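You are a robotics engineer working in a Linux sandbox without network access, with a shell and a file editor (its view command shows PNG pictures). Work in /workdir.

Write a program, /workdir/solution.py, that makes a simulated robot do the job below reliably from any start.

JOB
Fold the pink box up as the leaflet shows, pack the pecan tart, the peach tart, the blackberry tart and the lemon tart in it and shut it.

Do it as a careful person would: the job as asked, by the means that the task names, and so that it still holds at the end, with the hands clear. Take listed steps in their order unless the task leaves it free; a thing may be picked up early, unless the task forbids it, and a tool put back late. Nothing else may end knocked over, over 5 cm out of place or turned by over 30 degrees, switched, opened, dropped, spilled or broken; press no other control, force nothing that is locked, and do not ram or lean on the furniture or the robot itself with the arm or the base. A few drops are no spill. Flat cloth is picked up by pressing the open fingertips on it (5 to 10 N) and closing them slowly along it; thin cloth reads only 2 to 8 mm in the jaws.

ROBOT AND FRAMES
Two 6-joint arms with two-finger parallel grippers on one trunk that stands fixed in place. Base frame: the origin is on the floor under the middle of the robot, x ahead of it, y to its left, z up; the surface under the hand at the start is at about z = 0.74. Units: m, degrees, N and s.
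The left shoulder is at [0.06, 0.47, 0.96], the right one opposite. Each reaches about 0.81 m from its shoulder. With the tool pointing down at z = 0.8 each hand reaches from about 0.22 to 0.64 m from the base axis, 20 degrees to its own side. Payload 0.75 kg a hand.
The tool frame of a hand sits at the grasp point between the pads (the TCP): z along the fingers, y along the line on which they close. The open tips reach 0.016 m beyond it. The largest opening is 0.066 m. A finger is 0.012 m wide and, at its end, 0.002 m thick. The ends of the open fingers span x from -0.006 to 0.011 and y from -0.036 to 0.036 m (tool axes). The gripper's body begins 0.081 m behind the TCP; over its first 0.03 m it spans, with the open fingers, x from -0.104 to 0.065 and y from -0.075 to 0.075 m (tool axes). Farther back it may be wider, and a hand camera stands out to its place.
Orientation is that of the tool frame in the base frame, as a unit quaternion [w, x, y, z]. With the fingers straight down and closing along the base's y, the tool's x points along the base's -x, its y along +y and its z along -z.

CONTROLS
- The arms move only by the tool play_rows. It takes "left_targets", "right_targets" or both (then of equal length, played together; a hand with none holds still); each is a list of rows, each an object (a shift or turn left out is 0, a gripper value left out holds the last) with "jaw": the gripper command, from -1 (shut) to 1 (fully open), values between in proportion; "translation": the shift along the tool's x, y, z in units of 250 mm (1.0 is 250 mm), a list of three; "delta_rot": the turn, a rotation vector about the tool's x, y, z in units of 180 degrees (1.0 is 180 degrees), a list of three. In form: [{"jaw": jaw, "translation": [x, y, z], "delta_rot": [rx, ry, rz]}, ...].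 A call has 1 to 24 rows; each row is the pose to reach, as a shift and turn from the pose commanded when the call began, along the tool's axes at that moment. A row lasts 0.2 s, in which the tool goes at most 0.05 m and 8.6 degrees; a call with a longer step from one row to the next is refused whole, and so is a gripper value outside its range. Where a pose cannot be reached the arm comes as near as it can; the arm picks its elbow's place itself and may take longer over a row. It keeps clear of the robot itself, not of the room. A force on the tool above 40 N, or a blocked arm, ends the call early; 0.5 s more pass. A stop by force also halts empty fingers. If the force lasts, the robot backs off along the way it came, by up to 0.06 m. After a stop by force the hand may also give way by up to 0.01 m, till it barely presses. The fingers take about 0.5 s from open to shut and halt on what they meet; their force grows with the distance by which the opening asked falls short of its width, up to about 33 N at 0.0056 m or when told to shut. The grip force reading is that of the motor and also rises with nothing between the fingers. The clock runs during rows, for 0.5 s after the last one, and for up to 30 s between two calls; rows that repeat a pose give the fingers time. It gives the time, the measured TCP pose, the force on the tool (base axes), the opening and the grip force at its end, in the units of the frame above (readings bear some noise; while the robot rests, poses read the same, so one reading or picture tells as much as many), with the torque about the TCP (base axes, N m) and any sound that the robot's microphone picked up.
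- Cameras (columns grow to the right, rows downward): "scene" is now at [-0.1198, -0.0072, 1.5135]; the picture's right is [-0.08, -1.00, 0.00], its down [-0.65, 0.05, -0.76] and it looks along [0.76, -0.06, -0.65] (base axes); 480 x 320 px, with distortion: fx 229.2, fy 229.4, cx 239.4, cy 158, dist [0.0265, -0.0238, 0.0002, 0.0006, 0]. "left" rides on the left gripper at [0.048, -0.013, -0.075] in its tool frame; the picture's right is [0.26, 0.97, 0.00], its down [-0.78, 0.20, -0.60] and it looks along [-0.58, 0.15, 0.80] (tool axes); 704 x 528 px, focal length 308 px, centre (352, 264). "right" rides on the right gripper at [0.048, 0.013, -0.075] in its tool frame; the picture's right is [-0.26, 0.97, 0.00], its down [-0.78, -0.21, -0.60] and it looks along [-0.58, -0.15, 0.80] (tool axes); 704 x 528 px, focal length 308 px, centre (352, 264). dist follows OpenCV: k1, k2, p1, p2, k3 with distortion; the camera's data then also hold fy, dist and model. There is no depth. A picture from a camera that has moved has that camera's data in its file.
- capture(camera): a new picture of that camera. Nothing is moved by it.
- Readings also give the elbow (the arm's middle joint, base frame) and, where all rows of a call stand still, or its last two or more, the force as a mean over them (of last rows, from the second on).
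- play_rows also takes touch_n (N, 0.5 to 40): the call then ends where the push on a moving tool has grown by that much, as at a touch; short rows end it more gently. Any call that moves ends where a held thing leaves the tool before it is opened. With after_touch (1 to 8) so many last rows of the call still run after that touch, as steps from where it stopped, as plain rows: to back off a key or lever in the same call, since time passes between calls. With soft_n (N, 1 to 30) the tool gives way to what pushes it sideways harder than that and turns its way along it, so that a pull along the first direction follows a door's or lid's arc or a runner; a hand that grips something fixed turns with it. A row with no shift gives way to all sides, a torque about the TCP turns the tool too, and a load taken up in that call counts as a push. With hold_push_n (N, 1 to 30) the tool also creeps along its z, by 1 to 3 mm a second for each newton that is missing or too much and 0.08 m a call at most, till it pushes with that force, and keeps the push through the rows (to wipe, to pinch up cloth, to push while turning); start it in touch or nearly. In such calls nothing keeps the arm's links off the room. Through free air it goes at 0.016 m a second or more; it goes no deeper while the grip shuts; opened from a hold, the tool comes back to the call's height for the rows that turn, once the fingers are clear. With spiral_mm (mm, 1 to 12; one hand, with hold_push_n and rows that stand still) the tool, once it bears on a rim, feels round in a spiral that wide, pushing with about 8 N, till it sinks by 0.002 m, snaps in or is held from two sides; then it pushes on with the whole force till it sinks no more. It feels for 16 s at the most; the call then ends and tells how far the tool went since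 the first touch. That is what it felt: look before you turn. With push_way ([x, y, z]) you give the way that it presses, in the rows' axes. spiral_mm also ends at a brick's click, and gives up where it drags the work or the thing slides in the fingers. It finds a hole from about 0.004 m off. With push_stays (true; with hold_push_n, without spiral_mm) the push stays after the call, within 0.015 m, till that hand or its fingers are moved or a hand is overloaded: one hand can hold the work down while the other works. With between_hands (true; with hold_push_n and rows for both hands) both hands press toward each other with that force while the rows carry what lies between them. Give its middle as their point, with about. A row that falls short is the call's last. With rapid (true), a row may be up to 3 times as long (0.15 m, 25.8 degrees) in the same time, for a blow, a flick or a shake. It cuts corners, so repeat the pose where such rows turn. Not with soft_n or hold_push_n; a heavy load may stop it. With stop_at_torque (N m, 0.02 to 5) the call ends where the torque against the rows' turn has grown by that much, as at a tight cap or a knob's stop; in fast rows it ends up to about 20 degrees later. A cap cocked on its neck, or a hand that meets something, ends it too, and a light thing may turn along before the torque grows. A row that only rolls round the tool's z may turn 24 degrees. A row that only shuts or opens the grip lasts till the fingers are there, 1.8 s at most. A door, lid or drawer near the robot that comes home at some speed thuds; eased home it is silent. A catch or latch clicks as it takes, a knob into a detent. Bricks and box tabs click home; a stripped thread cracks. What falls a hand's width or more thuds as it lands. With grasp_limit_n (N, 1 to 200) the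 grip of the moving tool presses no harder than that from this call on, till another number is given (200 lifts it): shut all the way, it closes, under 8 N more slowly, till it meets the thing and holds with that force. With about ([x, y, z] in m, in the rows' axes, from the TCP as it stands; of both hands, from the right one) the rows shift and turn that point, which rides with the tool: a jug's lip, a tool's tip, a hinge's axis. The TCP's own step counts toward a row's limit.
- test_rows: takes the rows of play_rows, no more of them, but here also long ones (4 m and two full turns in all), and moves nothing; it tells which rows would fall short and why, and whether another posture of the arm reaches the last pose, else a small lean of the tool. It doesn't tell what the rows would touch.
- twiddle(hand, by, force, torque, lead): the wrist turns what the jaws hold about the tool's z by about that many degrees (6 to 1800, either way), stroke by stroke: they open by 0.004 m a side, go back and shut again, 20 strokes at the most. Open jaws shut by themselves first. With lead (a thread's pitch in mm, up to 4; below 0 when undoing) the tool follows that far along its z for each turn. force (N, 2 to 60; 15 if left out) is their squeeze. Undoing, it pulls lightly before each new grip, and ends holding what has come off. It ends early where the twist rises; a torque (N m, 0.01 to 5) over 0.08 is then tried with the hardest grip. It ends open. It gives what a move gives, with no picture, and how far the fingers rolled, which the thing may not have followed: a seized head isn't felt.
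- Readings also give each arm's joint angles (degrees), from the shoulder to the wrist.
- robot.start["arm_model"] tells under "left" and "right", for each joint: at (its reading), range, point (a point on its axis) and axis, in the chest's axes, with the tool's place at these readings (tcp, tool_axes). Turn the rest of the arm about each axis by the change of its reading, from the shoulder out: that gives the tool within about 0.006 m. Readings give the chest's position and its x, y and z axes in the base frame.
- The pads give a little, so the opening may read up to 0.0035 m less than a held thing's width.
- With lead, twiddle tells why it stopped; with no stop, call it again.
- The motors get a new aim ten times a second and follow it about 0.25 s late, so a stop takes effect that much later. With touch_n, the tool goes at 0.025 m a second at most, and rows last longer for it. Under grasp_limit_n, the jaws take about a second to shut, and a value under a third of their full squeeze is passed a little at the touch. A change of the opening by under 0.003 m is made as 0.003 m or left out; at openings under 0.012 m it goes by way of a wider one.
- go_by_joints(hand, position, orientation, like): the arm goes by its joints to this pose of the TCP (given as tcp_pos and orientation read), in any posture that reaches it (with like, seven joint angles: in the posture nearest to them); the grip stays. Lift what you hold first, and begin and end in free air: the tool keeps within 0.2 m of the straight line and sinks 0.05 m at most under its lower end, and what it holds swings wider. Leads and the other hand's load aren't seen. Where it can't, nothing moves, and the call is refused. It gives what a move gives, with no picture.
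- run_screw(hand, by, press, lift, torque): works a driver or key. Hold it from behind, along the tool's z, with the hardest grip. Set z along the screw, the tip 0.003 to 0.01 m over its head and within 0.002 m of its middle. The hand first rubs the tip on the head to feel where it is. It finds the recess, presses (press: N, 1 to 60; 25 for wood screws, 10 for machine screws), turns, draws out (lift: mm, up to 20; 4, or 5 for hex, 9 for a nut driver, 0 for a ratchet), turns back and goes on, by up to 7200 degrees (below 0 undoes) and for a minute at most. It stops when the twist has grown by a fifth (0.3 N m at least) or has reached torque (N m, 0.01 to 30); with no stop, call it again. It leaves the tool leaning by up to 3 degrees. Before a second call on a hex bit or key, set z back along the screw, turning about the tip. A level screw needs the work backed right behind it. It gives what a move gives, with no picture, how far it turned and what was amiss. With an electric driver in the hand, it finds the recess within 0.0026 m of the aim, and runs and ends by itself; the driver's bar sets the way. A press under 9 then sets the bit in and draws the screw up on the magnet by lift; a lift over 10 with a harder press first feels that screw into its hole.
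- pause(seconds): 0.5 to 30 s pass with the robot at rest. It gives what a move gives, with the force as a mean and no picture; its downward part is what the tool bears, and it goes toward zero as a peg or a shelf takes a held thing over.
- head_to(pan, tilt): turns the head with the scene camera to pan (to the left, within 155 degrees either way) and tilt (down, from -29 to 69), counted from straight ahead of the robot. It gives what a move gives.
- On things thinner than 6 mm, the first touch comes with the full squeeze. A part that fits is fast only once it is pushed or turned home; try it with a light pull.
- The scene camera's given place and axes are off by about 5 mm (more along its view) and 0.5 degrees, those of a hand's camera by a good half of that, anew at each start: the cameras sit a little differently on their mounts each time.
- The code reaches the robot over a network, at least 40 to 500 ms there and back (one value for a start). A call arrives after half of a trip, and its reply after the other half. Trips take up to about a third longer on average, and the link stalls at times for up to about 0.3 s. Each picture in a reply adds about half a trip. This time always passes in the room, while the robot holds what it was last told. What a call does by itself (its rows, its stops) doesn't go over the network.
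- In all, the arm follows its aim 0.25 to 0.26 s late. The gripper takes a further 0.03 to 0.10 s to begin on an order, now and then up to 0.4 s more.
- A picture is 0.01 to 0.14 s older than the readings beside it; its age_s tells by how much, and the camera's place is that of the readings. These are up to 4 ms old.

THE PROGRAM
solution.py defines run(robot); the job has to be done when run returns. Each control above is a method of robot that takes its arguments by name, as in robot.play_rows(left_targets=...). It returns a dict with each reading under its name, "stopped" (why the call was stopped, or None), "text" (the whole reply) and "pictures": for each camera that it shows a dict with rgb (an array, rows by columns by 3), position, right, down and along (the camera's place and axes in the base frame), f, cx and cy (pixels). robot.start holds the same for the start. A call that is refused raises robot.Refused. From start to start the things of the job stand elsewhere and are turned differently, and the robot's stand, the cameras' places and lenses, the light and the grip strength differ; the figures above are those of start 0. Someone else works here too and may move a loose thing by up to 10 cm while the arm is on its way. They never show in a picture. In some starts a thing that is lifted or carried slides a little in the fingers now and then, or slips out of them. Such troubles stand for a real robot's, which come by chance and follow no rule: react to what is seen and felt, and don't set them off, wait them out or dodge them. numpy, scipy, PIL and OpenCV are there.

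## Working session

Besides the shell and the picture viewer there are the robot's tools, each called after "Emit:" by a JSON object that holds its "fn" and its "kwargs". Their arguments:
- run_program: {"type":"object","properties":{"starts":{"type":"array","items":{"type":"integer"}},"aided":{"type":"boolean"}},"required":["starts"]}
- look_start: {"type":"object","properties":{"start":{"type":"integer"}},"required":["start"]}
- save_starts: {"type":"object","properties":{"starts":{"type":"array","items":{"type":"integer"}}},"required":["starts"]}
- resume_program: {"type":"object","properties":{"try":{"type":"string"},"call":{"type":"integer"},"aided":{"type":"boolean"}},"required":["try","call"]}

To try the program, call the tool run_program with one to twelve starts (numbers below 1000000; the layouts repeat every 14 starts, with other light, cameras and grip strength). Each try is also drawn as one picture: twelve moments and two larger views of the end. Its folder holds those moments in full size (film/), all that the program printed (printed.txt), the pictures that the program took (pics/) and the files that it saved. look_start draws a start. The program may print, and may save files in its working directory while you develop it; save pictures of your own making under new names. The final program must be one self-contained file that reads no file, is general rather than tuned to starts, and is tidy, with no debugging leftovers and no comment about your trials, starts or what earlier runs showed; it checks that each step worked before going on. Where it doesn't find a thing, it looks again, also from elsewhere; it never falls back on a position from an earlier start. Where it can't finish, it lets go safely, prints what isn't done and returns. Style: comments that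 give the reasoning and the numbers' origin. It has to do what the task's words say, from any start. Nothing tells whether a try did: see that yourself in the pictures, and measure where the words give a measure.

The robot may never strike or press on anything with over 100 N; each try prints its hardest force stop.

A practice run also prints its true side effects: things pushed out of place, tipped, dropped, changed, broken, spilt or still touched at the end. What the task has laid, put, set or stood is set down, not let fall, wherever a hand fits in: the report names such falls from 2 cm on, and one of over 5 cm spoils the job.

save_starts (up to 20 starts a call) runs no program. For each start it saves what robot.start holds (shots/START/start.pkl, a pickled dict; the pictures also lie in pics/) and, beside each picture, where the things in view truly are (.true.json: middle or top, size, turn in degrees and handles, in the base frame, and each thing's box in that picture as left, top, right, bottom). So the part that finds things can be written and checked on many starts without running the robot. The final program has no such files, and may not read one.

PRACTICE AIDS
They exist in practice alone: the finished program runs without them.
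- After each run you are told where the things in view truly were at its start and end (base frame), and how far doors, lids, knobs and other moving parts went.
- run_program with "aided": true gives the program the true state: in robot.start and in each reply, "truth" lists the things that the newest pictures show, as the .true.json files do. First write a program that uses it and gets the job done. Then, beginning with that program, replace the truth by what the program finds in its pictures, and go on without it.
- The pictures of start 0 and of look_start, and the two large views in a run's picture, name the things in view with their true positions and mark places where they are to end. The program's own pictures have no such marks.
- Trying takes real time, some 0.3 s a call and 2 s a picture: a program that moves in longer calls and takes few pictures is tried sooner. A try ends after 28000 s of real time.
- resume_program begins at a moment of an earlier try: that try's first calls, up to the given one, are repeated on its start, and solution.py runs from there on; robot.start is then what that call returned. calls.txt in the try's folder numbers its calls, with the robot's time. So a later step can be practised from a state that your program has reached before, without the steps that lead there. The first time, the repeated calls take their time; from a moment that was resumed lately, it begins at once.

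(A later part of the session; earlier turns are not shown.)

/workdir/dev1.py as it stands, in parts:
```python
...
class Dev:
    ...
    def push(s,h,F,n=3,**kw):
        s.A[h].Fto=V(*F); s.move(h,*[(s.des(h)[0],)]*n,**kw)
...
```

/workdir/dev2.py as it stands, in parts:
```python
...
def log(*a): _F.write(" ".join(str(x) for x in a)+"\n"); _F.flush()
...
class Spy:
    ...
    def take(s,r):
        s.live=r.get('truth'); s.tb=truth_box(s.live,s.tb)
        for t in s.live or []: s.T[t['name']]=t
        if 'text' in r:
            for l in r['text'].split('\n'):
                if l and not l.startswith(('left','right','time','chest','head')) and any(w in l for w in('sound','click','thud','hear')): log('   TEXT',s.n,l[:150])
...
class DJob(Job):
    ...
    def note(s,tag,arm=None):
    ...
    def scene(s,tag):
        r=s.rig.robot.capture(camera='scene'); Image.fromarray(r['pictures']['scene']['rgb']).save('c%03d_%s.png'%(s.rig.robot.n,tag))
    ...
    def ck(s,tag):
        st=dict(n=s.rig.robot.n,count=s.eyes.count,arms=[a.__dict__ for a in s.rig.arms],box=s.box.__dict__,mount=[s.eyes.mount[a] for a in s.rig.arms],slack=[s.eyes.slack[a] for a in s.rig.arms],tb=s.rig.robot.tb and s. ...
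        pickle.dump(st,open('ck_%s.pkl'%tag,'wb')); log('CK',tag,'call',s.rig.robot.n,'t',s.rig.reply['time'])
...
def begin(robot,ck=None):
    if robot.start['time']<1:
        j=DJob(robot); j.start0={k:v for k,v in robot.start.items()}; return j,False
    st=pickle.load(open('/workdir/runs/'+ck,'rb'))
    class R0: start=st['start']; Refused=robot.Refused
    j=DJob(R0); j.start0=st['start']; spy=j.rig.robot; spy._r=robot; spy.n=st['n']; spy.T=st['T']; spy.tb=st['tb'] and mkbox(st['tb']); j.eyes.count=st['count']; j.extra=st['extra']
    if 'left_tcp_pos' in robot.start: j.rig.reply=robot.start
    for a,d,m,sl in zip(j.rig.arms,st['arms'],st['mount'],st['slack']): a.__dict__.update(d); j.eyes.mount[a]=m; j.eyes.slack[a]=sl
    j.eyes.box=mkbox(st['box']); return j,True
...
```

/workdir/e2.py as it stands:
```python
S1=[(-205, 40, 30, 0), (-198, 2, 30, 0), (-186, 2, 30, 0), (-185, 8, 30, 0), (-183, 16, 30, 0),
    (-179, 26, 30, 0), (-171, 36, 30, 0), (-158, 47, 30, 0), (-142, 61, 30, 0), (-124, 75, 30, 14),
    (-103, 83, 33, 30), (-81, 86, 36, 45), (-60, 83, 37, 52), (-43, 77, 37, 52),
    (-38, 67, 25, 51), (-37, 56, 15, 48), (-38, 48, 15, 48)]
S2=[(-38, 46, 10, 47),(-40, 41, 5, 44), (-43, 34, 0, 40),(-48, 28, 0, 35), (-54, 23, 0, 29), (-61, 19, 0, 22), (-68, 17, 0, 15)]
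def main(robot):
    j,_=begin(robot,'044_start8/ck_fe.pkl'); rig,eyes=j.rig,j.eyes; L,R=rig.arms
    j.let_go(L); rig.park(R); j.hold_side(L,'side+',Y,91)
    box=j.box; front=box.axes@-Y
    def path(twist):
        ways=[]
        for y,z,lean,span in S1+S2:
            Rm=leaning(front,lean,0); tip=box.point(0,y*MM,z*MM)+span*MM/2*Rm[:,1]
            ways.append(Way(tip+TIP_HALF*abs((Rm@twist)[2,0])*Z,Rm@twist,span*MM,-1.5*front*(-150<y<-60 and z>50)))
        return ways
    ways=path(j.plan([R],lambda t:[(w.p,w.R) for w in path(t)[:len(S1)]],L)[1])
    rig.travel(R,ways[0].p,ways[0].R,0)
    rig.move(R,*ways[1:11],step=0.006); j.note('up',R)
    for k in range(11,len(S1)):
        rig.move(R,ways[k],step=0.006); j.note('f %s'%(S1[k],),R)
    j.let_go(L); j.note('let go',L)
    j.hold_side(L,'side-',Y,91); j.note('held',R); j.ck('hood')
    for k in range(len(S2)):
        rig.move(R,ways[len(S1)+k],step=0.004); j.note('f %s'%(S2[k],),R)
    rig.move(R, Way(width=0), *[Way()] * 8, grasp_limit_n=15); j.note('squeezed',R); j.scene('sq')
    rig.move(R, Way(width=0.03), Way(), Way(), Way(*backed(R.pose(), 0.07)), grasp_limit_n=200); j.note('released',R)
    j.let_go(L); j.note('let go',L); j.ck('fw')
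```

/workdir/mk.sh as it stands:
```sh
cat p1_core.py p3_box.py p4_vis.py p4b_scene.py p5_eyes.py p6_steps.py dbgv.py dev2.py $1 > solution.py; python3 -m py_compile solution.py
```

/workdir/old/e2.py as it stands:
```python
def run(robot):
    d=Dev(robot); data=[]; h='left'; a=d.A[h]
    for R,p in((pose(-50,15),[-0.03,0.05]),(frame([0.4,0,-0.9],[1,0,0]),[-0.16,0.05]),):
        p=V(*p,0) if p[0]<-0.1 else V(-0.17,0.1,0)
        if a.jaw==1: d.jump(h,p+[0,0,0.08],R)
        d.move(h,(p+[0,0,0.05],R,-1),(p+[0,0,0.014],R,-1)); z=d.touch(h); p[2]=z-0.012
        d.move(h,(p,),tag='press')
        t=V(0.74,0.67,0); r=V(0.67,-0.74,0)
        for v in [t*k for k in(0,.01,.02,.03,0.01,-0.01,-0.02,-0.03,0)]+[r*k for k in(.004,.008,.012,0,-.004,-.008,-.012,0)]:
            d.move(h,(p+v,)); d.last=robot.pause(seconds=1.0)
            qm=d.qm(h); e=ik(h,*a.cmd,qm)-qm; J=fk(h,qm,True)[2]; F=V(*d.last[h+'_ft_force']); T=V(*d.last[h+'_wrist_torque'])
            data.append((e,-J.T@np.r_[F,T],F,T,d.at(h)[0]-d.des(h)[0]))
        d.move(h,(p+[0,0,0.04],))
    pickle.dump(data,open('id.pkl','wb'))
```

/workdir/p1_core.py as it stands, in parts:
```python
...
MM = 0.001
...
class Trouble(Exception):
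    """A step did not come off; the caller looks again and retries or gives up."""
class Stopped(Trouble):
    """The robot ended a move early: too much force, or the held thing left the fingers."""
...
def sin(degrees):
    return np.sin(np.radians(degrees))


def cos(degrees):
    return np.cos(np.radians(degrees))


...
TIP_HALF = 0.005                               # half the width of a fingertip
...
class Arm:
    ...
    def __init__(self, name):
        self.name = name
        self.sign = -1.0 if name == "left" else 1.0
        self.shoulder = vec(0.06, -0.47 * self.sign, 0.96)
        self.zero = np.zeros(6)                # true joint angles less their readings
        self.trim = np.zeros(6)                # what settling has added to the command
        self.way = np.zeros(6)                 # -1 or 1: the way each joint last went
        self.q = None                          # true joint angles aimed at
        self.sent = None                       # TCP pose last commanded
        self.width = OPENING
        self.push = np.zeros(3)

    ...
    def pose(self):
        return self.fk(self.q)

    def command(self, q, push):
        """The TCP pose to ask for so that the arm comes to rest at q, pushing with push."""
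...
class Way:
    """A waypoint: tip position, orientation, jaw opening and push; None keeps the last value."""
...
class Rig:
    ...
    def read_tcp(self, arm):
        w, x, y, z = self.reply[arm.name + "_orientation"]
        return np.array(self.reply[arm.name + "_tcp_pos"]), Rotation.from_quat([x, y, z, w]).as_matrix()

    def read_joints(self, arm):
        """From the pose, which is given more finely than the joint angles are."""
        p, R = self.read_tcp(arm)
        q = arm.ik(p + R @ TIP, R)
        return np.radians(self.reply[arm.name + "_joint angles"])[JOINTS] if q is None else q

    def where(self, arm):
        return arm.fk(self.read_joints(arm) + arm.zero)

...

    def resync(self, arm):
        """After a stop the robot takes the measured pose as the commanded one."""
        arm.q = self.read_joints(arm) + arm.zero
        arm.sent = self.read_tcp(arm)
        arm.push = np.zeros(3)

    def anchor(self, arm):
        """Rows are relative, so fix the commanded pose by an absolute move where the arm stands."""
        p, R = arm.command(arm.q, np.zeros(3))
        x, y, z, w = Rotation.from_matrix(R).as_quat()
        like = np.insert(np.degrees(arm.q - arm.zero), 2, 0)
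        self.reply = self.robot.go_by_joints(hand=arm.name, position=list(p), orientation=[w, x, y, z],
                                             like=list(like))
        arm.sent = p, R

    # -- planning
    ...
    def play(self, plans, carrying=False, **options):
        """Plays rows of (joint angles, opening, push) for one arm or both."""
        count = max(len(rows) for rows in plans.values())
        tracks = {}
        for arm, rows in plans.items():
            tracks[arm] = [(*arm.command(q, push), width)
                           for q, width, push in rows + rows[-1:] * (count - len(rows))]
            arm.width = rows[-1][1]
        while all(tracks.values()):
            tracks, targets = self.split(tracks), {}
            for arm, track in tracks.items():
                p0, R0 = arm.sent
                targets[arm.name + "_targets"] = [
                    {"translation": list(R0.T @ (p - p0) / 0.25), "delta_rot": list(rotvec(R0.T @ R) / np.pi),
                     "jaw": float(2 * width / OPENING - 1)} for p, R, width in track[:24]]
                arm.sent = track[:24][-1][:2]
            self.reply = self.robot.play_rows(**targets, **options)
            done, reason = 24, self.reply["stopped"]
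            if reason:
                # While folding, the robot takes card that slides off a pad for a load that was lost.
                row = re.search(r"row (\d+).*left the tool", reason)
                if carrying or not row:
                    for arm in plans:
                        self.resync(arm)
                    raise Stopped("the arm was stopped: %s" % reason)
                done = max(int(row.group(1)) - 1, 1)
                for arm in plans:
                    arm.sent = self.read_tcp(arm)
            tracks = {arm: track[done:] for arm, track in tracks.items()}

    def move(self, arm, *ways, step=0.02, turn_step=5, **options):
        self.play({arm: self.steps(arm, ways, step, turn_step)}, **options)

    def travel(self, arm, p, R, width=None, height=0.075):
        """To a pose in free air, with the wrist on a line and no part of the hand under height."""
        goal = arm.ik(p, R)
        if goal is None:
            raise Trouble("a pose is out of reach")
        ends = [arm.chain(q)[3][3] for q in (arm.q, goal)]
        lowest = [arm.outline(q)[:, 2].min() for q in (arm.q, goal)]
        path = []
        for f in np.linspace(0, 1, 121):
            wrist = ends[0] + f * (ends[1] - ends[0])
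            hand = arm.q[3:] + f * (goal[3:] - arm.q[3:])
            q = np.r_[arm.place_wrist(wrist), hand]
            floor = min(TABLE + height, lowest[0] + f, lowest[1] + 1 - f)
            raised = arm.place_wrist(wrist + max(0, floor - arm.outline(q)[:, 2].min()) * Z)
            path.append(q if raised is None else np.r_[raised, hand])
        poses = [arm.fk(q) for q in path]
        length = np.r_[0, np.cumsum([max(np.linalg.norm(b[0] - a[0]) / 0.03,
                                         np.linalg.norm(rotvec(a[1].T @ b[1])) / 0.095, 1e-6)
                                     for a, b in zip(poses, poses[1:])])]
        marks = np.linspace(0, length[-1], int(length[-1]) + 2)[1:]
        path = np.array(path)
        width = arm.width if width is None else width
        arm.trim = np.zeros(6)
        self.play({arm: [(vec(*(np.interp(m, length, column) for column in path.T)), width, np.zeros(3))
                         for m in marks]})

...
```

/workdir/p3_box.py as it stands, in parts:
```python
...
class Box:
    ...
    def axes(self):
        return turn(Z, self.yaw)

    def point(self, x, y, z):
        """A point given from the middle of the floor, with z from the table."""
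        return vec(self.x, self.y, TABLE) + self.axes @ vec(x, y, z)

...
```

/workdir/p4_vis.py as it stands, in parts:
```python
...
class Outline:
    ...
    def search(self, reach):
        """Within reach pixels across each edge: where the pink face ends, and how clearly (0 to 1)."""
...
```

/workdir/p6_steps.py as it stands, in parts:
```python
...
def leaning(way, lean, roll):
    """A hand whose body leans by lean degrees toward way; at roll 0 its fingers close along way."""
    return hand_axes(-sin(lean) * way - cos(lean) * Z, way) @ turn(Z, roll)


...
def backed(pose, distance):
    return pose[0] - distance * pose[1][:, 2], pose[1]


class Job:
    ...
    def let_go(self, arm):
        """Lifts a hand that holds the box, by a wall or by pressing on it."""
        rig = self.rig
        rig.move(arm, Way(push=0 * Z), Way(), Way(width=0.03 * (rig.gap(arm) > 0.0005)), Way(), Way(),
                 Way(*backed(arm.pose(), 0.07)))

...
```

```bash
cd /workdir && cut -c1-200 runs/047_start8/log.txt | sed 's/BE+=-13 //; s/BE-=-7 //' | head -50
```

```text
#259 grip L e[-0.5  0.2  0.7] F[-3  2  4] w2.0 (426.0 40.0 0.0) S+=90 S-=84 FE+=82 FE-=75 BE-=-7
#263 up R e[0.4 0.1 2.7] F[-4 -5  3] w30.0 (425.0 42.0 0.0) S+=90 S-=80 FE+=87 FE-=77 FW=45 WT=54 IW=10
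#264 f (-81, 86, 36, 45) R e[ 0.4 -0.9  3.2] F[-5 -6  4] w44.9 (425.0 42.0 0.0) S+=90 S-=78 FE+=88 FE-=80 FW=57 WT=55 IW=10
#265 f (-60, 83, 37, 52) R e[ 0.5 -1.5  3.1] F[-6 -6  4] w51.9 (425.0 42.0 0.0) S+=90 S-=77 FE+=89 FE-=84 FW=69 WT=58 IW=10
#266 f (-43, 77, 37, 52) R e[0.8 0.7 6.1] F[-6 -7  7] w51.9 (425.0 42.0 0.0) S+=91 S-=77 FE+=89 FE-=94 FW=86 WT=51 IW=8
#267 f (-38, 67, 25, 51) R e[1.5 3.  7.1] F[-7 -6  5] w51.9 (425.0 42.0 0.0) S+=91 S-=80 FE+=90 FE-=100 FW=89 WT=57 IW=10
#268 f (-37, 56, 15, 48) R e[1.9 3.8 8.5] F[-6 -6  6] w48.0 (425.0 42.0 0.0) S+=91 S-=83 FE+=90 FE-=102 FW=90 WT=64 IW=12
#269 f (-38, 48, 15, 48) R e[ 2.   4.9 16.2] F[-2 -3 18] w48.0 (425.0 42.0 0.0) S+=91 S-=83 FE+=90 FE-=102 FW=90 WT=64 IW=12
#270 let go L e[0. 0. 2.] F[ 9 -5 -4] w29.6 (425.0 42.0 0.0) S+=91 S-=83 FE+=97 FE-=103 FW=91 WT=64 IW=12
#275 grip L e[-0.6 -0.3  0.9] F[ 1 -2  3] w2.0 (426.0 43.0 0.0) S+=90 S-=90 FE+=90 FE-=90 BE+=-12 FW=90 WT=66 IW=11
#276 held R e[ 2.7  5.2 16.6] F[-2 -2 17] w47.6 (426.0 43.0 0.0) S+=90 S-=90 FE+=90 FE-=90 BE+=-12 FW=90 WT=66 IW=11
CK hood call 276 t 570.0
#277 f (-38, 46, 10, 47) R e[ 2.6  4.9 14.4] F[-6 -6 10] w47.6 (426.0 43.0 0.0) S+=89 S-=90 FE+=90 FE-=90 BE+=-12 FW=90 WT=71 IW=11
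#278 f (-40, 41, 5, 44) R e[ 2.5  4.8 14.8] F[-7 -8 11] w43.7 (426.0 43.0 0.0) S+=89 S-=90 FE+=90 FE-=90 BE+=-12 FW=90 WT=77 IW=9
#279 f (-43, 34, 0, 40) R e[ 2.6  4.7 18.1] F[ -9 -10  14] w41.0 (426.0 43.0 0.0) S+=89 S-=90 FE+=90 FE-=90 BE+=-12 FW=90 WT=81 IW=10
#280 f (-48, 28, 0, 35) R e[ 3.5  5.4 23.6] F[-2  0 13] w35.9 (426.0 43.0 0.0) S+=89 S-=90 FE+=90 FE-=90 BE+=-12 FW=90 WT=83 IW=10
#281 f (-54, 23, 0, 29) R e[ 4.4  6.4 28.5] F[ 3  4 15] w30.0 (427.0 44.0 0.0) S+=89 S-=90 FE+=90 FE-=90 BE+=-12 FW=90 WT=84 IW=9
#282 f (-61, 19, 0, 22) R e[ 5.5  7.5 32.8] F[-7 -7 17] w24.2 (427.0 44.0 0.0) S+=89 S-=90 FE+=90 FE-=90 BE+=-12 FW=90 WT=85 IW=8
#283 f (-68, 17, 0, 15) R e[ 7.2  8.5 34.7] F[ 2  2 19] w16.8 (427.0 46.0 1.0) S+=89 S-=90 FE+=90 FE-=90 BE+=-12 FW=90 WT=88 IW=7
#284 squeezed R e[ 8.8  5.6 34.6] F[ 0 -1 18] w9.4 (428.0 46.0 1.0) S+=90 S-=90 FE+=90 FE-=90 BE+=-12 FW=90 WT=93 IW=4
#286 released R e[ 3.9 -2.7  1.6] F[ 1  0 -4] w30.0 (428.0 47.0 1.0) S+=86 S-=91 FE+=87 FE-=89 BE+=-12 FW=69 WT=61 IW=2
#287 let go L e[-0.   0.3  2.6] F[ 5 -5 -4] w30.0 (428.0 48.0 1.0) S+=86 S-=84 FE+=87 FE-=86 FW=68 WT=61 IW=2
CK fw call 287 t 590.4
```

```bash
cd /workdir && python3 - <<'E'
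s=open('e2.py').read()
i=s.index('def main')
s='''S1=[(-205, 40, 30, 0), (-198, 2, 30, 0), (-186, 2, 30, 0), (-185, 8, 30, 0), (-183, 16, 30, 0),
    (-179, 26, 30, 0), (-171, 36, 30, 0), (-158, 47, 30, 0), (-142, 61, 30, 0), (-124, 75, 30, 20),
    (-103, 83, 30, 45), (-81, 86, 30, 66), (-60, 83, 30, 66), (-43, 77, 30, 66),
    (-38, 67, 25, 66), (-37, 58, 20, 66), (-38, 52, 15, 64)]
S2=[(-38, 46, 10, 58),(-40, 41, 5, 50), (-43, 34, 0, 43),(-48, 28, 0, 36), (-54, 23, 0, 29), (-61, 19, 0, 22), (-68, 17, 0, 15)]
'''+s[i:]
open('e2.py','w').write(s)
E
sh mk.sh e2.py
```

```text
(no output)
```

Emit:
{"fn": "resume_program", "kwargs": {"try": "044_start8", "call": 252, "aided": true}}

```text
start 8: the program ran to its end; ended at 587 s after 36 calls; force stops 0; side effects: none; picture: runs/048_start8/film.png
truly, at the start (base frame, m): pink box middle [0.445, 0.049, 0.741], turned 1.0 degrees; pecan tart middle [0.453, -0.267, 0.755], turned -179.0 degrees; pink box inside top [0.445, 0.051, 0.743], turned 1.0 degrees; peach tart middle [0.371, -0.269, 0.755], turned -142.0 degrees; blackberry tart middle [0.455, -0.357, 0.755], turned -105.0 degrees; lemon tart middle [0.373, -0.359, 0.755], turned -68.0 degrees; small baking sheet middle [0.413, -0.313, 0.744], turned -179.0 degrees; pink box left side middle [0.343, 0.048, 0.741], turned to -0.0 degrees (shut 90.0, open 0.0); pink box left front ear middle [0.344, -0.059, 0.741], turned to -0.0 degrees (shut 90.0, open 0.0); pink box left back ear middle [0.342, 0.155, 0.741], turned to 0.0 degrees (shut 90.0, open 0.0); pink box front wall middle [0.446, -0.058, 0.741], turned to -0.0 degrees (shut 90.0, open 0.0); pink box wall top middle [0.446, -0.087, 0.741], turned to -0.0 degrees (shut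 90.0, open 0.0); pink box inner wall middle [0.446, -0.115, 0.741], turned to 0.0 degrees (shut 90.0, open 0.0); pink box back wall middle [0.444, 0.157, 0.741], turned to -0.0 degrees (shut 90.0, open 0.0); pink box left lid wing middle [0.351, 0.261, 0.741], turned to 0.0 degrees (shut 90.0, open 0.0); pink box right side middle [0.547, 0.05, 0.741], turned to -0.0 degrees (shut 90.0, open 0.0)
truly, at the end (base frame, m): pink box middle [0.427, 0.043, 0.741], turned 1.0 degrees; pecan tart middle [0.453, -0.267, 0.755], turned -179.0 degrees; pink box inside top [0.427, 0.044, 0.743], turned 1.0 degrees; peach tart middle [0.371, -0.269, 0.755], turned -142.0 degrees; blackberry tart middle [0.455, -0.357, 0.755], turned -105.0 degrees; lemon tart middle [0.373, -0.359, 0.755], turned -68.0 degrees; pink box inner wall middle [0.429, -0.05, 0.803], turned to 33.9 degrees (shut 90.0, open 0.0); pink box wall top middle [0.429, -0.07, 0.784], turned to 56.3 degrees (shut 90.0, open 0.0); pink box right front ear middle [0.478, -0.038, 0.769], turned to 83.9 degrees (shut 90.0, open 0.0); pink box front wall middle [0.429, -0.055, 0.761], turned to 50.4 degrees (shut 90.0, open 0.0); pink box left back ear middle [0.342, 0.148, 0.766], turned to -7.1 degrees (shut 90.0, open 0.0); pink box left side middle [0.348, 0.041, 0.767], turned to 83.4 degrees (shut 90.0, open 0.0); pink box right side middle [0.505, 0.044, 0.767], turned to 86.0 degrees (shut 90.0, open 0.0); pink box back wall middle [0.425, 0.15, 0.742], turned to 0.0 degrees (shut 90.0, open 0.0); pink box right back ear middle [0.51, 0.15, 0.766], turned to -12.5 degrees (shut 90.0, open 0.0); pink box left lid wing middle [0.332, 0.254, 0.742], turned to 0.4 degrees (shut 90.0, open 0.0)
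truly, parts that move: pink box left side turns from 90 (shut) to 0 (open) degrees: -0 at the start, -0 to 90.9 on the way, 83.4 at the end; pink box left front ear turns from 90 (shut) to 0 (open) degrees: -0 at the start, -0 to 101.3 on the way, 81.9 at the end; pink box left back ear turns from 90 (shut) to 0 (open) degrees: 0 at the start, -7.1 to 0 on the way, -7.1 at the end; pink box front wall turns from 90 (shut) to 0 (open) degrees: -0 at the start, -0 to 88.8 on the way, 50.4 at the end; pink box wall top turns from 90 (shut) to 0 (open) degrees: -0 at the start, -0 to 97.5 on the way, 56.3 at the end; pink box inner wall turns from 90 (shut) to 0 (open) degrees: 0 at the start, -0.6 to 62.9 on the way, 33.9 at the end; pink box back wall turns from 90 (shut) to 0 (open) degrees: -0 at the start, -0 to 0.2 on the way, 0 at the end; pink box left lid wing turns from 90 (shut) to 0 (open) degrees: 0 at the start, 0 to 0.4 on the way, 0.4 at the end
```

```bash
cd /workdir && cat > lg.sh <<'E'
d=$(ls -d runs/*_start* | tail -1); [ -n "$3" ] && d=runs/$3
cut -c1-220 $d/log.txt | sed -E "s/${2:-ZZZZ}//g" | head -${1:-60}
E
sh lg.sh 40 'BE[+-]=-[0-9]+ ?'
```

```text
#259 grip L e[-0.5  0.2  0.7] F[-3  2  4] w2.0 (426.0 40.0 0.0) S+=90 S-=84 FE+=82 FE-=75 
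#263 up R e[-0.1 -0.5  2.3] F[-7 -6  2] w45.2 (425.0 42.0 0.0) S+=90 S-=80 FE+=87 FE-=78 FW=45 WT=54 IW=10
#264 f (-81, 86, 30, 66) R e[-0.9 -0.6  3.4] F[-5 -6  4] w65.5 (425.0 42.0 0.0) S+=90 S-=78 FE+=88 FE-=81 FW=58 WT=55 IW=10
#265 f (-60, 83, 30, 66) R e[-0.4 -1.2  2.7] F[-8 -6  3] w65.5 (425.0 42.0 0.0) S+=90 S-=78 FE+=89 FE-=84 FW=70 WT=58 IW=10
#266 f (-43, 77, 30, 66) R e[-0.3  0.4  1.9] F[-8 -8  3] w65.9 (425.0 42.0 0.0) S+=91 S-=78 FE+=89 FE-=93 FW=82 WT=58 IW=10
#267 f (-38, 67, 25, 66) R e[-0.2  2.7  4.9] F[-8 -6  5] w65.9 (425.0 42.0 0.0) S+=91 S-=80 FE+=89 FE-=100 FW=86 WT=61 IW=11
#268 f (-37, 58, 20, 66) R e[-0.4  4.3  5.8] F[-6 -6  5] w65.9 (425.0 42.0 0.0) S+=91 S-=83 FE+=90 FE-=101 FW=87 WT=69 IW=13
#269 f (-38, 52, 15, 64) R e[-0.2  4.4  6.9] F[-6 -5  4] w65.9 (425.0 42.0 0.0) S+=91 S-=85 FE+=89 FE-=101 FW=86 WT=75 IW=13
#270 let go L e[1.2 0.9 1.2] F[ 9 -5 -3] w29.6 (425.0 42.0 0.0) S+=88 S-=85 FE+=89 FE-=101 FW=86 WT=77 IW=13
#275 grip L e[-1.5  0.1  0.7] F[-2  2  2] w2.0 (425.0 43.0 0.0) S+=88 S-=91 FE+=89 FE-=89 FW=85 WT=80 IW=10
#276 held R e[-0.3  4.   5.2] F[-3 -3  3] w65.9 (425.0 43.0 0.0) S+=87 S-=90 FE+=89 FE-=89 FW=84 WT=81 IW=10
CK hood call 276 t 569.5
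#277 f (-38, 46, 10, 58) R e[-0.3  2.1  3.7] F[-7 -7  3] w58.1 (425.0 43.0 0.0) S+=89 S-=90 FE+=89 FE-=89 FW=82 WT=92 IW=10
#278 f (-40, 41, 5, 50) R e[0.2 1.1 5.2] F[ -9 -12   6] w49.9 (425.0 43.0 0.0) S+=90 S-=90 FE+=89 FE-=89 FW=80 WT=88 IW=21
#279 f (-43, 34, 0, 43) R e[0.6 1.4 6.5] F[ -9 -11   5] w42.9 (425.0 43.0 0.0) S+=90 S-=91 FE+=90 FE-=89 FW=85 WT=90 IW=25
#280 f (-48, 28, 0, 36) R e[0.9 2.3 7.4] F[2 2 7] w36.3 (425.0 43.0 0.0) S+=90 S-=91 FE+=90 FE-=90 FW=88 WT=98 IW=25
#281 f (-54, 23, 0, 29) R e[1.5 1.7 7.9] F[11 13  0] w28.9 (425.0 43.0 0.0) S+=90 S-=91 FE+=90 FE-=90 FW=89 WT=97 IW=39
#283 f (-61, 19, 0, 22) R e[ 3.1  2.4 11.8] F[-3 -3 -5] w21.8 (426.0 44.0 0.0) S+=90 S-=91 FE+=90 FE-=90 FW=89 WT=97 IW=52
#284 f (-68, 17, 0, 15) R e[ 4.6  4.9 13.9] F[11 13  0] w16.8 (427.0 45.0 1.0) S+=90 S-=91 FE+=90 FE-=90 FW=89 WT=97 IW=62
#285 squeezed R e[ 4.4  4.8 13.9] F[10 12  0] w16.4 (427.0 45.0 1.0) S+=90 S-=91 FE+=90 FE-=90 FW=89 WT=97 IW=63
#287 released R e[ 6.3 -0.3 12.6] F[ 1  1 -5] w30.4 (426.0 43.0 0.0) S+=86 S-=91 FE+=84 FE-=88 FW=51 WT=56 IW=34
#288 let go L e[ 7.8 -6.7 17.3] F[ 5 -5 -3] w29.6 (427.0 43.0 1.0) S+=86 S-=83 FE+=84 FE-=82 FW=50 WT=56 IW=34
CK fw call 288 t 586.5
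```

```bash
cd /workdir && tail -9 runs/048_start8/calls.txt | cut -c1-420; grep -h "left the tool" runs/*/calls.txt | cut -c1-400 | sed -E 's/^[0-9]+ +//' | awk '{$1="";$2="";print}' | sort | uniq -c | sort -rn | head -5
```

```text
280 574.0 s play_rows
281 575.0 s play_rows
282 576.5 s play_rows
283 577.3 s play_rows
284 578.2 s play_rows
285 580.7 s play_rows
286 580.7 s capture
287 583.7 s play_rows
288 586.5 s play_rows
```

```bash
cd /workdir && python3 - <<'E'
s=open('dev2.py').read()
s=s.replace("""        if 'text' in r:
""","""        if r.get('stopped'): log('   STOP',s.n,r['stopped'][:260])
        if 'text' in r:
""")
open('dev2.py','w').write(s)
E
cat > e2.py <<'E'
S2=[(-38, 46, 10, 58),(-40, 41, 5, 50), (-43, 34, 0, 43),(-48, 28, 0, 36), (-54, 25, 0, 29), (-61, 25, 0, 22), (-68, 27, 0, 15),(-73, 29, 0, 8)]
def main(robot):
    j,_=begin(robot,'048_start8/ck_hood.pkl'); rig,eyes=j.rig,j.eyes; L,R=rig.arms
    box=j.box; front=box.axes@-Y
    twist=leaning(front,15,0).T@R.pose()[1]
    def path(twist):
        ways=[]
        for y,z,lean,span in S2:
            Rm=leaning(front,lean,0); tip=box.point(0,y*MM,z*MM)+span*MM/2*Rm[:,1]
            ways.append(Way(tip+TIP_HALF*abs((Rm@twist)[2,0])*Z,Rm@twist,span*MM))
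        return ways
    ways=path(twist)
    for k in range(len(S2)):
        rig.move(R,ways[k],step=0.004); j.note('f %s'%(S2[k],),R)
        log('   sent-read',[np.round((a.sent[0]-rig.read_tcp(a)[0])*1000,1) for a in (L,R)], np.round((rig.where(L)[0]-L.pose()[0])*1000,1))
    rig.move(R, Way(width=0), *[Way()] * 8); j.note('squeezed',R); j.scene('sq')
    rig.move(R, Way(width=0.03), Way(), Way(), Way(*backed(R.pose(), 0.07)), grasp_limit_n=200); j.note('released',R)
    j.let_go(L); j.note('let go',L); j.ck('fw')
E
sh mk.sh e2.py
```

```text
(no output)
```

Emit:
{"fn": "resume_program", "kwargs": {"try": "048_start8", "call": 276, "aided": true}}

```text
start 8: the program ran to its end; ended at 588 s after 13 calls; force stops 0; side effects: none; picture: runs/049_start8/film.png
truly, at the start (base frame, m): pink box middle [0.445, 0.049, 0.741], turned 1.0 degrees; pecan tart middle [0.453, -0.267, 0.755], turned -179.0 degrees; pink box inside top [0.445, 0.051, 0.743], turned 1.0 degrees; peach tart middle [0.371, -0.269, 0.755], turned -142.0 degrees; blackberry tart middle [0.455, -0.357, 0.755], turned -105.0 degrees; lemon tart middle [0.373, -0.359, 0.755], turned -68.0 degrees; small baking sheet middle [0.413, -0.313, 0.744], turned -179.0 degrees; pink box left side middle [0.343, 0.048, 0.741], turned to -0.0 degrees (shut 90.0, open 0.0); pink box left front ear middle [0.344, -0.059, 0.741], turned to -0.0 degrees (shut 90.0, open 0.0); pink box left back ear middle [0.342, 0.155, 0.741], turned to 0.0 degrees (shut 90.0, open 0.0); pink box front wall middle [0.446, -0.058, 0.741], turned to -0.0 degrees (shut 90.0, open 0.0); pink box wall top middle [0.446, -0.087, 0.741], turned to -0.0 degrees (shut 90.0, open 0.0); pink box inner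 wall middle [0.446, -0.115, 0.741], turned to 0.0 degrees (shut 90.0, open 0.0); pink box back wall middle [0.444, 0.157, 0.741], turned to -0.0 degrees (shut 90.0, open 0.0); pink box left lid wing middle [0.351, 0.261, 0.741], turned to 0.0 degrees (shut 90.0, open 0.0); pink box right side middle [0.547, 0.05, 0.741], turned to -0.0 degrees (shut 90.0, open 0.0)
truly, at the end (base frame, m): pink box middle [0.428, 0.043, 0.741], turned 1.0 degrees; pecan tart middle [0.453, -0.267, 0.755], turned -179.0 degrees; pink box inside top [0.428, 0.045, 0.743], turned 1.0 degrees; peach tart middle [0.371, -0.269, 0.755], turned -142.0 degrees; blackberry tart middle [0.455, -0.357, 0.755], turned -105.0 degrees; lemon tart middle [0.373, -0.359, 0.755], turned -68.0 degrees; pink box inner wall middle [0.43, -0.049, 0.803], turned to 35.0 degrees (shut 90.0, open 0.0); pink box wall top middle [0.43, -0.07, 0.784], turned to 56.2 degrees (shut 90.0, open 0.0); pink box left back ear middle [0.343, 0.148, 0.766], turned to -7.1 degrees (shut 90.0, open 0.0); pink box front wall middle [0.43, -0.055, 0.761], turned to 50.2 degrees (shut 90.0, open 0.0); pink box left side middle [0.349, 0.042, 0.767], turned to 83.4 degrees (shut 90.0, open 0.0); pink box back wall middle [0.426, 0.151, 0.742], turned to 0.0 degrees (shut 90.0, open 0.0); pink box right side middle [0.506, 0.045, 0.767], turned to 86.0 degrees (shut 90.0, open 0.0); pink box left lid wing middle [0.333, 0.254, 0.742], turned to 0.2 degrees (shut 90.0, open 0.0); pink box right back ear middle [0.511, 0.151, 0.766], turned to -12.5 degrees (shut 90.0, open 0.0); pink box lid middle [0.425, 0.253, 0.742], turned to -0.0 degrees (shut 90.0, open 0.0)
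truly, parts that move: pink box left side turns from 90 (shut) to 0 (open) degrees: -0 at the start, -0 to 91.1 on the way, 83.4 at the end; pink box left front ear turns from 90 (shut) to 0 (open) degrees: -0 at the start, -0 to 101.3 on the way, 81.8 at the end; pink box left back ear turns from 90 (shut) to 0 (open) degrees: 0 at the start, -7.1 to 0 on the way, -7.1 at the end; pink box front wall turns from 90 (shut) to 0 (open) degrees: -0 at the start, -0 to 89.3 on the way, 50.2 at the end; pink box wall top turns from 90 (shut) to 0 (open) degrees: -0 at the start, -0 to 97.6 on the way, 56.2 at the end; pink box inner wall turns from 90 (shut) to 0 (open) degrees: 0 at the start, -0.6 to 63.5 on the way, 35 at the end; pink box back wall turns from 90 (shut) to 0 (open) degrees: -0 at the start, -0.1 to 0.3 on the way, 0 at the end; pink box left lid wing turns from 90 (shut) to 0 (open) degrees: 0 at the start, 0 to 0.2 on the way, 0.2 at the end
```

```bash
cd /workdir && sh lg.sh 40 'BE[+-]=-[0-9]+ ?'; grep STOP $(ls -d runs/*_start* | tail -1)/log.txt | cut -c200-400
```

```text
#277 f (-38, 46, 10, 58) R e[-0.5  1.8  4.1] F[-8 -8  3] w58.1 (425.0 43.0 0.0) S+=89 S-=90 FE+=89 FE-=89 FW=82 WT=92 IW=10
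   sent-read [array([ -7.6,   7.3, -16.1]), array([2.9, 2.9, 4.2])] [-1.5  0.3  0.3]
#278 f (-40, 41, 5, 50) R e[-0.   0.9  5.6] F[ -9 -11   7] w49.9 (425.0 43.0 0.0) S+=90 S-=90 FE+=89 FE-=89 FW=80 WT=89 IW=19
   sent-read [array([ -7.6,   7.2, -16. ]), array([2.3, 3.7, 2.8])] [-1.5  0.4  0.2]
#279 f (-43, 34, 0, 43) R e[0.8 1.  6.8] F[-10 -12   7] w43.3 (425.0 43.0 0.0) S+=90 S-=91 FE+=91 FE-=89 FW=85 WT=90 IW=24
   sent-read [array([ -7.7,   7.1, -16. ]), array([1.4, 3.4, 1.7])] [-1.4  0.5  0.2]
#280 f (-48, 28, 0, 36) R e[1.1 2.4 6.8] F[2 2 9] w36.3 (425.0 43.0 0.0) S+=90 S-=91 FE+=90 FE-=90 FW=88 WT=98 IW=25
   sent-read [array([ -7.7,   7.1, -16. ]), array([ 0.9, -0.6, -2.2])] [-1.4  0.5  0.2]
   STOP 281 stopped in row 1 (right hand): the held thing left the tool; the commanded pose is now the measured one
#281 f (-54, 25, 0, 29) R e[1.8 2.3 8.3] F[-4 -6  1] w28.5 (425.0 43.0 0.0) S+=90 S-=91 FE+=90 FE-=90 FW=89 WT=97 IW=35
   sent-read [array([ -7.7,   7.1, -16.3]), array([0., 0., 0.])] [-1.5  0.5  0.5]
   STOP 282 stopped in row 1 (right hand): the held thing left the tool; the commanded pose is now the measured one
#282 f (-61, 25, 0, 22) R e[ 3.2  2.4 12. ] F[-6 -6  0] w21.5 (426.0 44.0 0.0) S+=90 S-=91 FE+=90 FE-=90 FW=89 WT=97 IW=44
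   sent-read [array([ -8.8,   6.2, -16.5]), array([0., 0., 0.])] [-0.3  1.3  0.7]
   STOP 283 stopped in row 2 (right hand): the held thing left the tool; the commanded pose is now the measured one
#284 f (-68, 27, 0, 15) R e[ 4.5  3.2 11.8] F[ 9 10 -4] w14.4 (427.0 45.0 0.0) S+=90 S-=91 FE+=90 FE-=90 FW=89 WT=97 IW=62
   sent-read [array([ -9.9,   5.9, -17.1]), array([ 2.5,  1.6, 12.1])] [0.7 1.5 1.3]
#285 f (-73, 29, 0, 8) R e[ 4.3  4.5 10.1] F[12 15 -1] w13.7 (427.0 44.0 0.0) S+=90 S-=91 FE+=90 FE-=90 FW=89 WT=97 IW=63 TILT1 z0.743
   sent-read [array([-10. ,   5.9, -17.1]), array([ 2.6,  0.3, 13.7])] [0.8 1.5 1.3]
#286 squeezed R e[ 4.1  4.5 10.5] F[10 13 -1] w13.7 (427.0 44.0 0.0) S+=90 S-=91 FE+=90 FE-=90 FW=89 WT=96 IW=64 TILT1 z0.743
#288 released R e[ 5.   1.5 11.3] F[ 2  2 -4] w29.6 (427.0 45.0 0.0) S+=86 S-=91 FE+=84 FE-=88 FW=51 WT=56 IW=35
#289 let go L e[ 8.3 -4.1 16.9] F[ 6 -5 -5] w29.6 (428.0 43.0 1.0) S+=86 S-=83 FE+=84 FE-=82 FW=50 WT=56 IW=35
CK fw call 289 t 588.0
```

```bash
cd /workdir && python3 - <<'E'
s=open('p1_core.py').read()
old=s[s.index("            done, reason = 24, self.reply[\"stopped\"]"):s.index("    def move(self, arm, *ways")]
new='''            done, reason = 24, self.reply["stopped"]
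            if reason:
                # While folding, the robot takes card that slides off a pad for a load that was lost.
                row = re.search(r"row (\\d+).*left the tool", reason)
                if carrying or not row:
                    for arm in self.arms:
                        self.resync(arm)
                    raise Stopped("the arm was stopped: %s" % reason)
                done, count = max(int(row.group(1)) - 1, 1), len(next(iter(tracks.values())))
                for arm in self.arms:
                    if arm.push.any():
                        tracks.setdefault(arm, [(*arm.sent, arm.width)] * count)
                    arm.sent, arm.adrift = self.read_tcp(arm), True
            tracks = {arm: track[done:] for arm, track in tracks.items()}

'''
s=s.replace(old,new)
s=s.replace('''        self.sent = None                       # TCP pose last commanded
''','''        self.sent = None                       # TCP pose last commanded
        self.adrift = True                     # that pose is known to some millimetres only
''')
s=s.replace('''        arm.sent = self.read_tcp(arm)
        arm.push = np.zeros(3)
''','''        arm.sent, arm.adrift = self.read_tcp(arm), True
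        arm.push = np.zeros(3)
''')
s=s.replace('''                                             like=list(like))
        arm.sent = p, R
''','''                                             like=list(like))
        arm.sent, arm.adrift = (p, R), False
''')
s=s.replace('''            raise Trouble("a pose is out of reach")
''','''            raise Trouble("a pose is out of reach")
        if arm.adrift:
            self.anchor(arm)
''')
open('p1_core.py','w').write(s)
s=open('dev2.py').read()
s=s.replace("a.__dict__.update(d); j.eyes","a.adrift=False; a.__dict__.update(d); j.eyes")
open('dev2.py','w').write(s)
E
cat > e2.py <<'E'
def main(robot):
    j,_=begin(robot,'048_start8/ck_hood.pkl'); rig,eyes=j.rig,j.eyes; L,R=rig.arms
    box=j.box; front=box.axes@-Y
    twist=leaning(front,15,0).T@R.pose()[1]
    def way(y,z,lean,span,push=None):
        Rm=leaning(front,lean,0); tip=box.point(0,y*MM,z*MM)+span*MM/2*Rm[:,1]
        return Way(tip+TIP_HALF*abs((Rm@twist)[2,0])*Z,Rm@twist,span*MM,push)
    r=41
    for a,lean in ((0,10),(12,3),(24,0),(35,-2),(46,-4),(57,-5),(67,-5)):
        y,z=-74.9+r*cos(a)+1.5*sin(a),52.7-r*sin(a)+1.5*cos(a)
        w=way(y,z,lean,y+83,-4*cos(a)*Z); width,w.width=w.width,None
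        rig.move(R,Way(width=width))
        rig.move(R,w,step=0.004); j.note('a%d y%.0f z%.0f'%(a,y,z),R)
    rig.move(R, Way(width=0), *[Way()] * 4, grasp_limit_n=20); j.note('squeezed',R)
    for lean in (0,4,0,-4):
        w=way(-70,z+lean*0.2+1,lean,13,0*Z); w.width=None
        rig.move(R,w,Way(),Way()); j.note('rock %d'%lean,R)
    rig.move(R, *[Way()] * 4, grasp_limit_n=4); j.note('light',R)
    rig.move(R, Way(width=0.03), Way(), Way(), Way(*backed(R.pose(), 0.07)), grasp_limit_n=200); j.note('released',R)
    j.let_go(L); j.note('let go',L); j.ck('fw')
E
sh mk.sh e2.py
```

```text
(no output)
```

Emit:
{"fn": "resume_program", "kwargs": {"try": "048_start8", "call": 276, "aided": true}}

```text
start 8: the program ran to its end; ended at 600 s after 23 calls; force stops 0; side effects: none; picture: runs/050_start8/film.png
truly, at the start (base frame, m): pink box middle [0.445, 0.049, 0.741], turned 1.0 degrees; pecan tart middle [0.453, -0.267, 0.755], turned -179.0 degrees; pink box inside top [0.445, 0.051, 0.743], turned 1.0 degrees; peach tart middle [0.371, -0.269, 0.755], turned -142.0 degrees; blackberry tart middle [0.455, -0.357, 0.755], turned -105.0 degrees; lemon tart middle [0.373, -0.359, 0.755], turned -68.0 degrees; small baking sheet middle [0.413, -0.313, 0.744], turned -179.0 degrees; pink box left side middle [0.343, 0.048, 0.741], turned to -0.0 degrees (shut 90.0, open 0.0); pink box left front ear middle [0.344, -0.059, 0.741], turned to -0.0 degrees (shut 90.0, open 0.0); pink box left back ear middle [0.342, 0.155, 0.741], turned to 0.0 degrees (shut 90.0, open 0.0); pink box front wall middle [0.446, -0.058, 0.741], turned to -0.0 degrees (shut 90.0, open 0.0); pink box wall top middle [0.446, -0.087, 0.741], turned to -0.0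 degrees (shut 90.0, open 0.0); pink box inner wall middle [0.446, -0.115, 0.741], turned to 0.0 degrees (shut 90.0, open 0.0); pink box back wall middle [0.444, 0.157, 0.741], turned to -0.0 degrees (shut 90.0, open 0.0); pink box left lid wing middle [0.351, 0.261, 0.741], turned to 0.0 degrees (shut 90.0, open 0.0); pink box right side middle [0.547, 0.05, 0.741], turned to -0.0 degrees (shut 90.0, open 0.0)
truly, at the end (base frame, m): pink box middle [0.427, 0.044, 0.741], turned 1.0 degrees; pecan tart middle [0.453, -0.267, 0.755], turned -179.0 degrees; pink box inside top [0.427, 0.046, 0.743], turned 1.0 degrees; peach tart middle [0.371, -0.269, 0.755], turned -142.0 degrees; blackberry tart middle [0.455, -0.357, 0.755], turned -105.0 degrees; lemon tart middle [0.373, -0.359, 0.755], turned -68.0 degrees; pink box inner wall middle [0.428, -0.046, 0.801], turned to 38.7 degrees (shut 90.0, open 0.0); pink box wall top middle [0.428, -0.068, 0.785], turned to 57.3 degrees (shut 90.0, open 0.0); pink box left back ear middle [0.343, 0.15, 0.766], turned to -7.1 degrees (shut 90.0, open 0.0); pink box front wall middle [0.428, -0.053, 0.762], turned to 51.4 degrees (shut 90.0, open 0.0); pink box right front ear middle [0.477, -0.036, 0.769], turned to 84.1 degrees (shut 90.0, open 0.0); pink box left side middle [0.347, 0.043, 0.767], turned to 83.5 degrees (shut 90.0, open 0.0); pink box back wall middle [0.426, 0.151, 0.742], turned to 0.1 degrees (shut 90.0, open 0.0); pink box right side middle [0.505, 0.045, 0.767], turned to 86.0 degrees (shut 90.0, open 0.0); pink box left lid wing middle [0.333, 0.256, 0.742], turned to 0.5 degrees (shut 90.0, open 0.0); pink box right back ear middle [0.51, 0.151, 0.766], turned to -12.5 degrees (shut 90.0, open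 0.0)
truly, parts that move: pink box left side turns from 90 (shut) to 0 (open) degrees: -0 at the start, -0 to 91.5 on the way, 83.5 at the end; pink box left front ear turns from 90 (shut) to 0 (open) degrees: -0 at the start, -0 to -0 on the way, -0 at the end; pink box left back ear turns from 90 (shut) to 0 (open) degrees: 0 at the start, -7.1 to 0 on the way, -7.1 at the end; pink box front wall turns from 90 (shut) to 0 (open) degrees: -0 at the start, -0 to 90.5 on the way, 51.4 at the end; pink box wall top turns from 90 (shut) to 0 (open) degrees: -0 at the start, -0 to 97.8 on the way, 57.3 at the end; pink box inner wall turns from 90 (shut) to 0 (open) degrees: 0 at the start, 0 to 68.9 on the way, 38.7 at the end; pink box back wall turns from 90 (shut) to 0 (open) degrees: -0 at the start, -0 to 0.9 on the way, 0.1 at the end; pink box left lid wing turns from 90 (shut) to 0 (open) degrees: 0 at the start, 0 to 0.5 on the way, 0.5 at the end
```

```bash
cd /workdir && sh lg.sh 40 'BE[+-]=-[0-9]+ ?|; the commanded.*'
```

```text
#278 a0 y-34 z54 R e[-0.4 -3.5 -3.2] F[ -8 -10   2] w49.1 (425.0 43.0 0.0) S+=89 S-=90 FW=83 WT=90 IW=10
#280 a12 y-34 z46 R e[-0.4 -1.8 -1.4] F[ -8 -11   4] w48.8 (425.0 43.0 0.0) S+=91 S-=90 FW=86 WT=94 IW=12
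#282 a24 y-37 z37 R e[-0.2 -1.   0.7] F[ -9 -12   4] w45.6 (425.0 43.0 0.0) S+=91 S-=90 FW=87 WT=94 IW=21
#284 a35 y-40 z30 R e[-0.5 -0.5  1.3] F[ -9 -10   5] w42.5 (425.0 43.0 0.0) S+=90 S-=91 FW=88 WT=97 IW=26
#286 a46 y-45 z24 R e[-0.3  0.3  2.8] F[-10 -11   6] w37.8 (425.0 43.0 0.0) S+=90 S-=91 FW=88 WT=97 IW=36
#288 a57 y-51 z19 R e[-1.2  2.7  3.2] F[-3 -2  5] w32.4 (426.0 45.0 1.0) S+=90 S-=91 FW=90 WT=97 IW=46
   STOP 290 stopped in row 2 (right hand): the held thing left the tool
#291 a67 y-57 z16 R e[-0.8  3.7  5.5] F[ 8 10 -5] w26.1 (426.0 45.0 1.0) S+=90 S-=91 FW=90 WT=97 IW=55
#292 squeezed R e[1.4 1.9 7.4] F[-4 -6 -6] w20.7 (427.0 46.0 2.0) S+=90 S-=92 FW=89 WT=96 IW=64 TILT1 z0.743
#293 rock 0 R e[-0.3  7.   8.2] F[ 6  9 -7] w18.3 (427.0 45.0 1.0) S+=90 S-=91 FW=89 WT=94 IW=67 TILT1 z0.743
#294 rock 4 R e[-1.1  6.5  8.6] F[ 8 12 -7] w17.5 (426.0 45.0 1.0) S+=90 S-=91 FW=89 WT=93 IW=68 TILT1 z0.743
#295 rock 0 R e[-0.5  6.4 11.1] F[-10 -12   1] w17.5 (427.0 44.0 1.0) S+=90 S-=92 FW=89 WT=93 IW=68 TILT2 z0.744
#296 rock -4 R e[ 0.6  6.2 11.2] F[-10 -12   0] w18.3 (427.0 45.0 1.0) S+=89 S-=91 FW=89 WT=92 IW=69 TILT1 z0.743
#297 light R e[ 0.6  6.2 11. ] F[-6 -7  0] w18.7 (427.0 45.0 1.0) S+=89 S-=91 FW=89 WT=92 IW=69 TILT1 z0.743
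#298 released R e[ 1.5  3.6 11.9] F[ 1  1 -3] w29.6 (427.0 44.0 1.0) S+=86 S-=91 FW=52 WT=57 IW=39
#299 let go L e[-0.7 -1.8  1.4] F[ 4 -5 -4] w29.6 (427.0 44.0 1.0) S+=86 S-=84 FW=51 WT=57 IW=39
CK fw call 299 t 599.7
```

```bash
cd /workdir && python3 - <<'E'
s=open('p1_core.py').read()
old=s[s.index("    def resync(self, arm):"):s.index("    def anchor(self, arm):")]
new='''    def resync(self, arm, moving=False):
        """After a stop the measured pose is the commanded one; a moving hand is held up there."""
        arm.q, arm.way, arm.adrift = self.read_joints(arm) + arm.zero, np.zeros(6), True
        hanging = arm.command(arm.q, np.zeros(3))
        arm.sent = hanging if moving else self.read_tcp(arm)

'''
s=s.replace(old,new)
old=s[s.index("            done, reason = 24, self.reply[\"stopped\"]"):s.index("    def move(self, arm, *ways")]
new='''            done, reason = 24, self.reply["stopped"]
            if reason:
                aims = {arm: (arm.q, arm.way, arm.push, arm.sent) for arm in self.arms}
                for arm in self.arms:
                    self.resync(arm, arm in tracks)
                # While folding, the robot takes card that slides off a pad for a load that was lost.
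                row = re.search(r"row (\\d+).*left the tool", reason)
                if carrying or not row:
                    raise Stopped("the arm was stopped: %s" % reason)
                done, count = max(int(row.group(1)) - 1, 1), len(next(iter(tracks.values())))
                for arm, (arm.q, arm.way, arm.push, sent) in aims.items():
                    tracks.setdefault(arm, [(*sent, arm.width)] * count)
            tracks = {arm: track[done:] for arm, track in tracks.items()}

'''
s=s.replace(old,new)
open('p1_core.py','w').write(s)
s=open('e2.py').read()
s=s.replace("grasp_limit_n=20)","grasp_limit_n=33)").replace("    j.let_go(L)","    rig.anchor(R); j.note('anchored',R)\n    j.let_go(L)")
open('e2.py','w').write(s)
E
sh mk.sh e2.py
```

```text
(no output)
```

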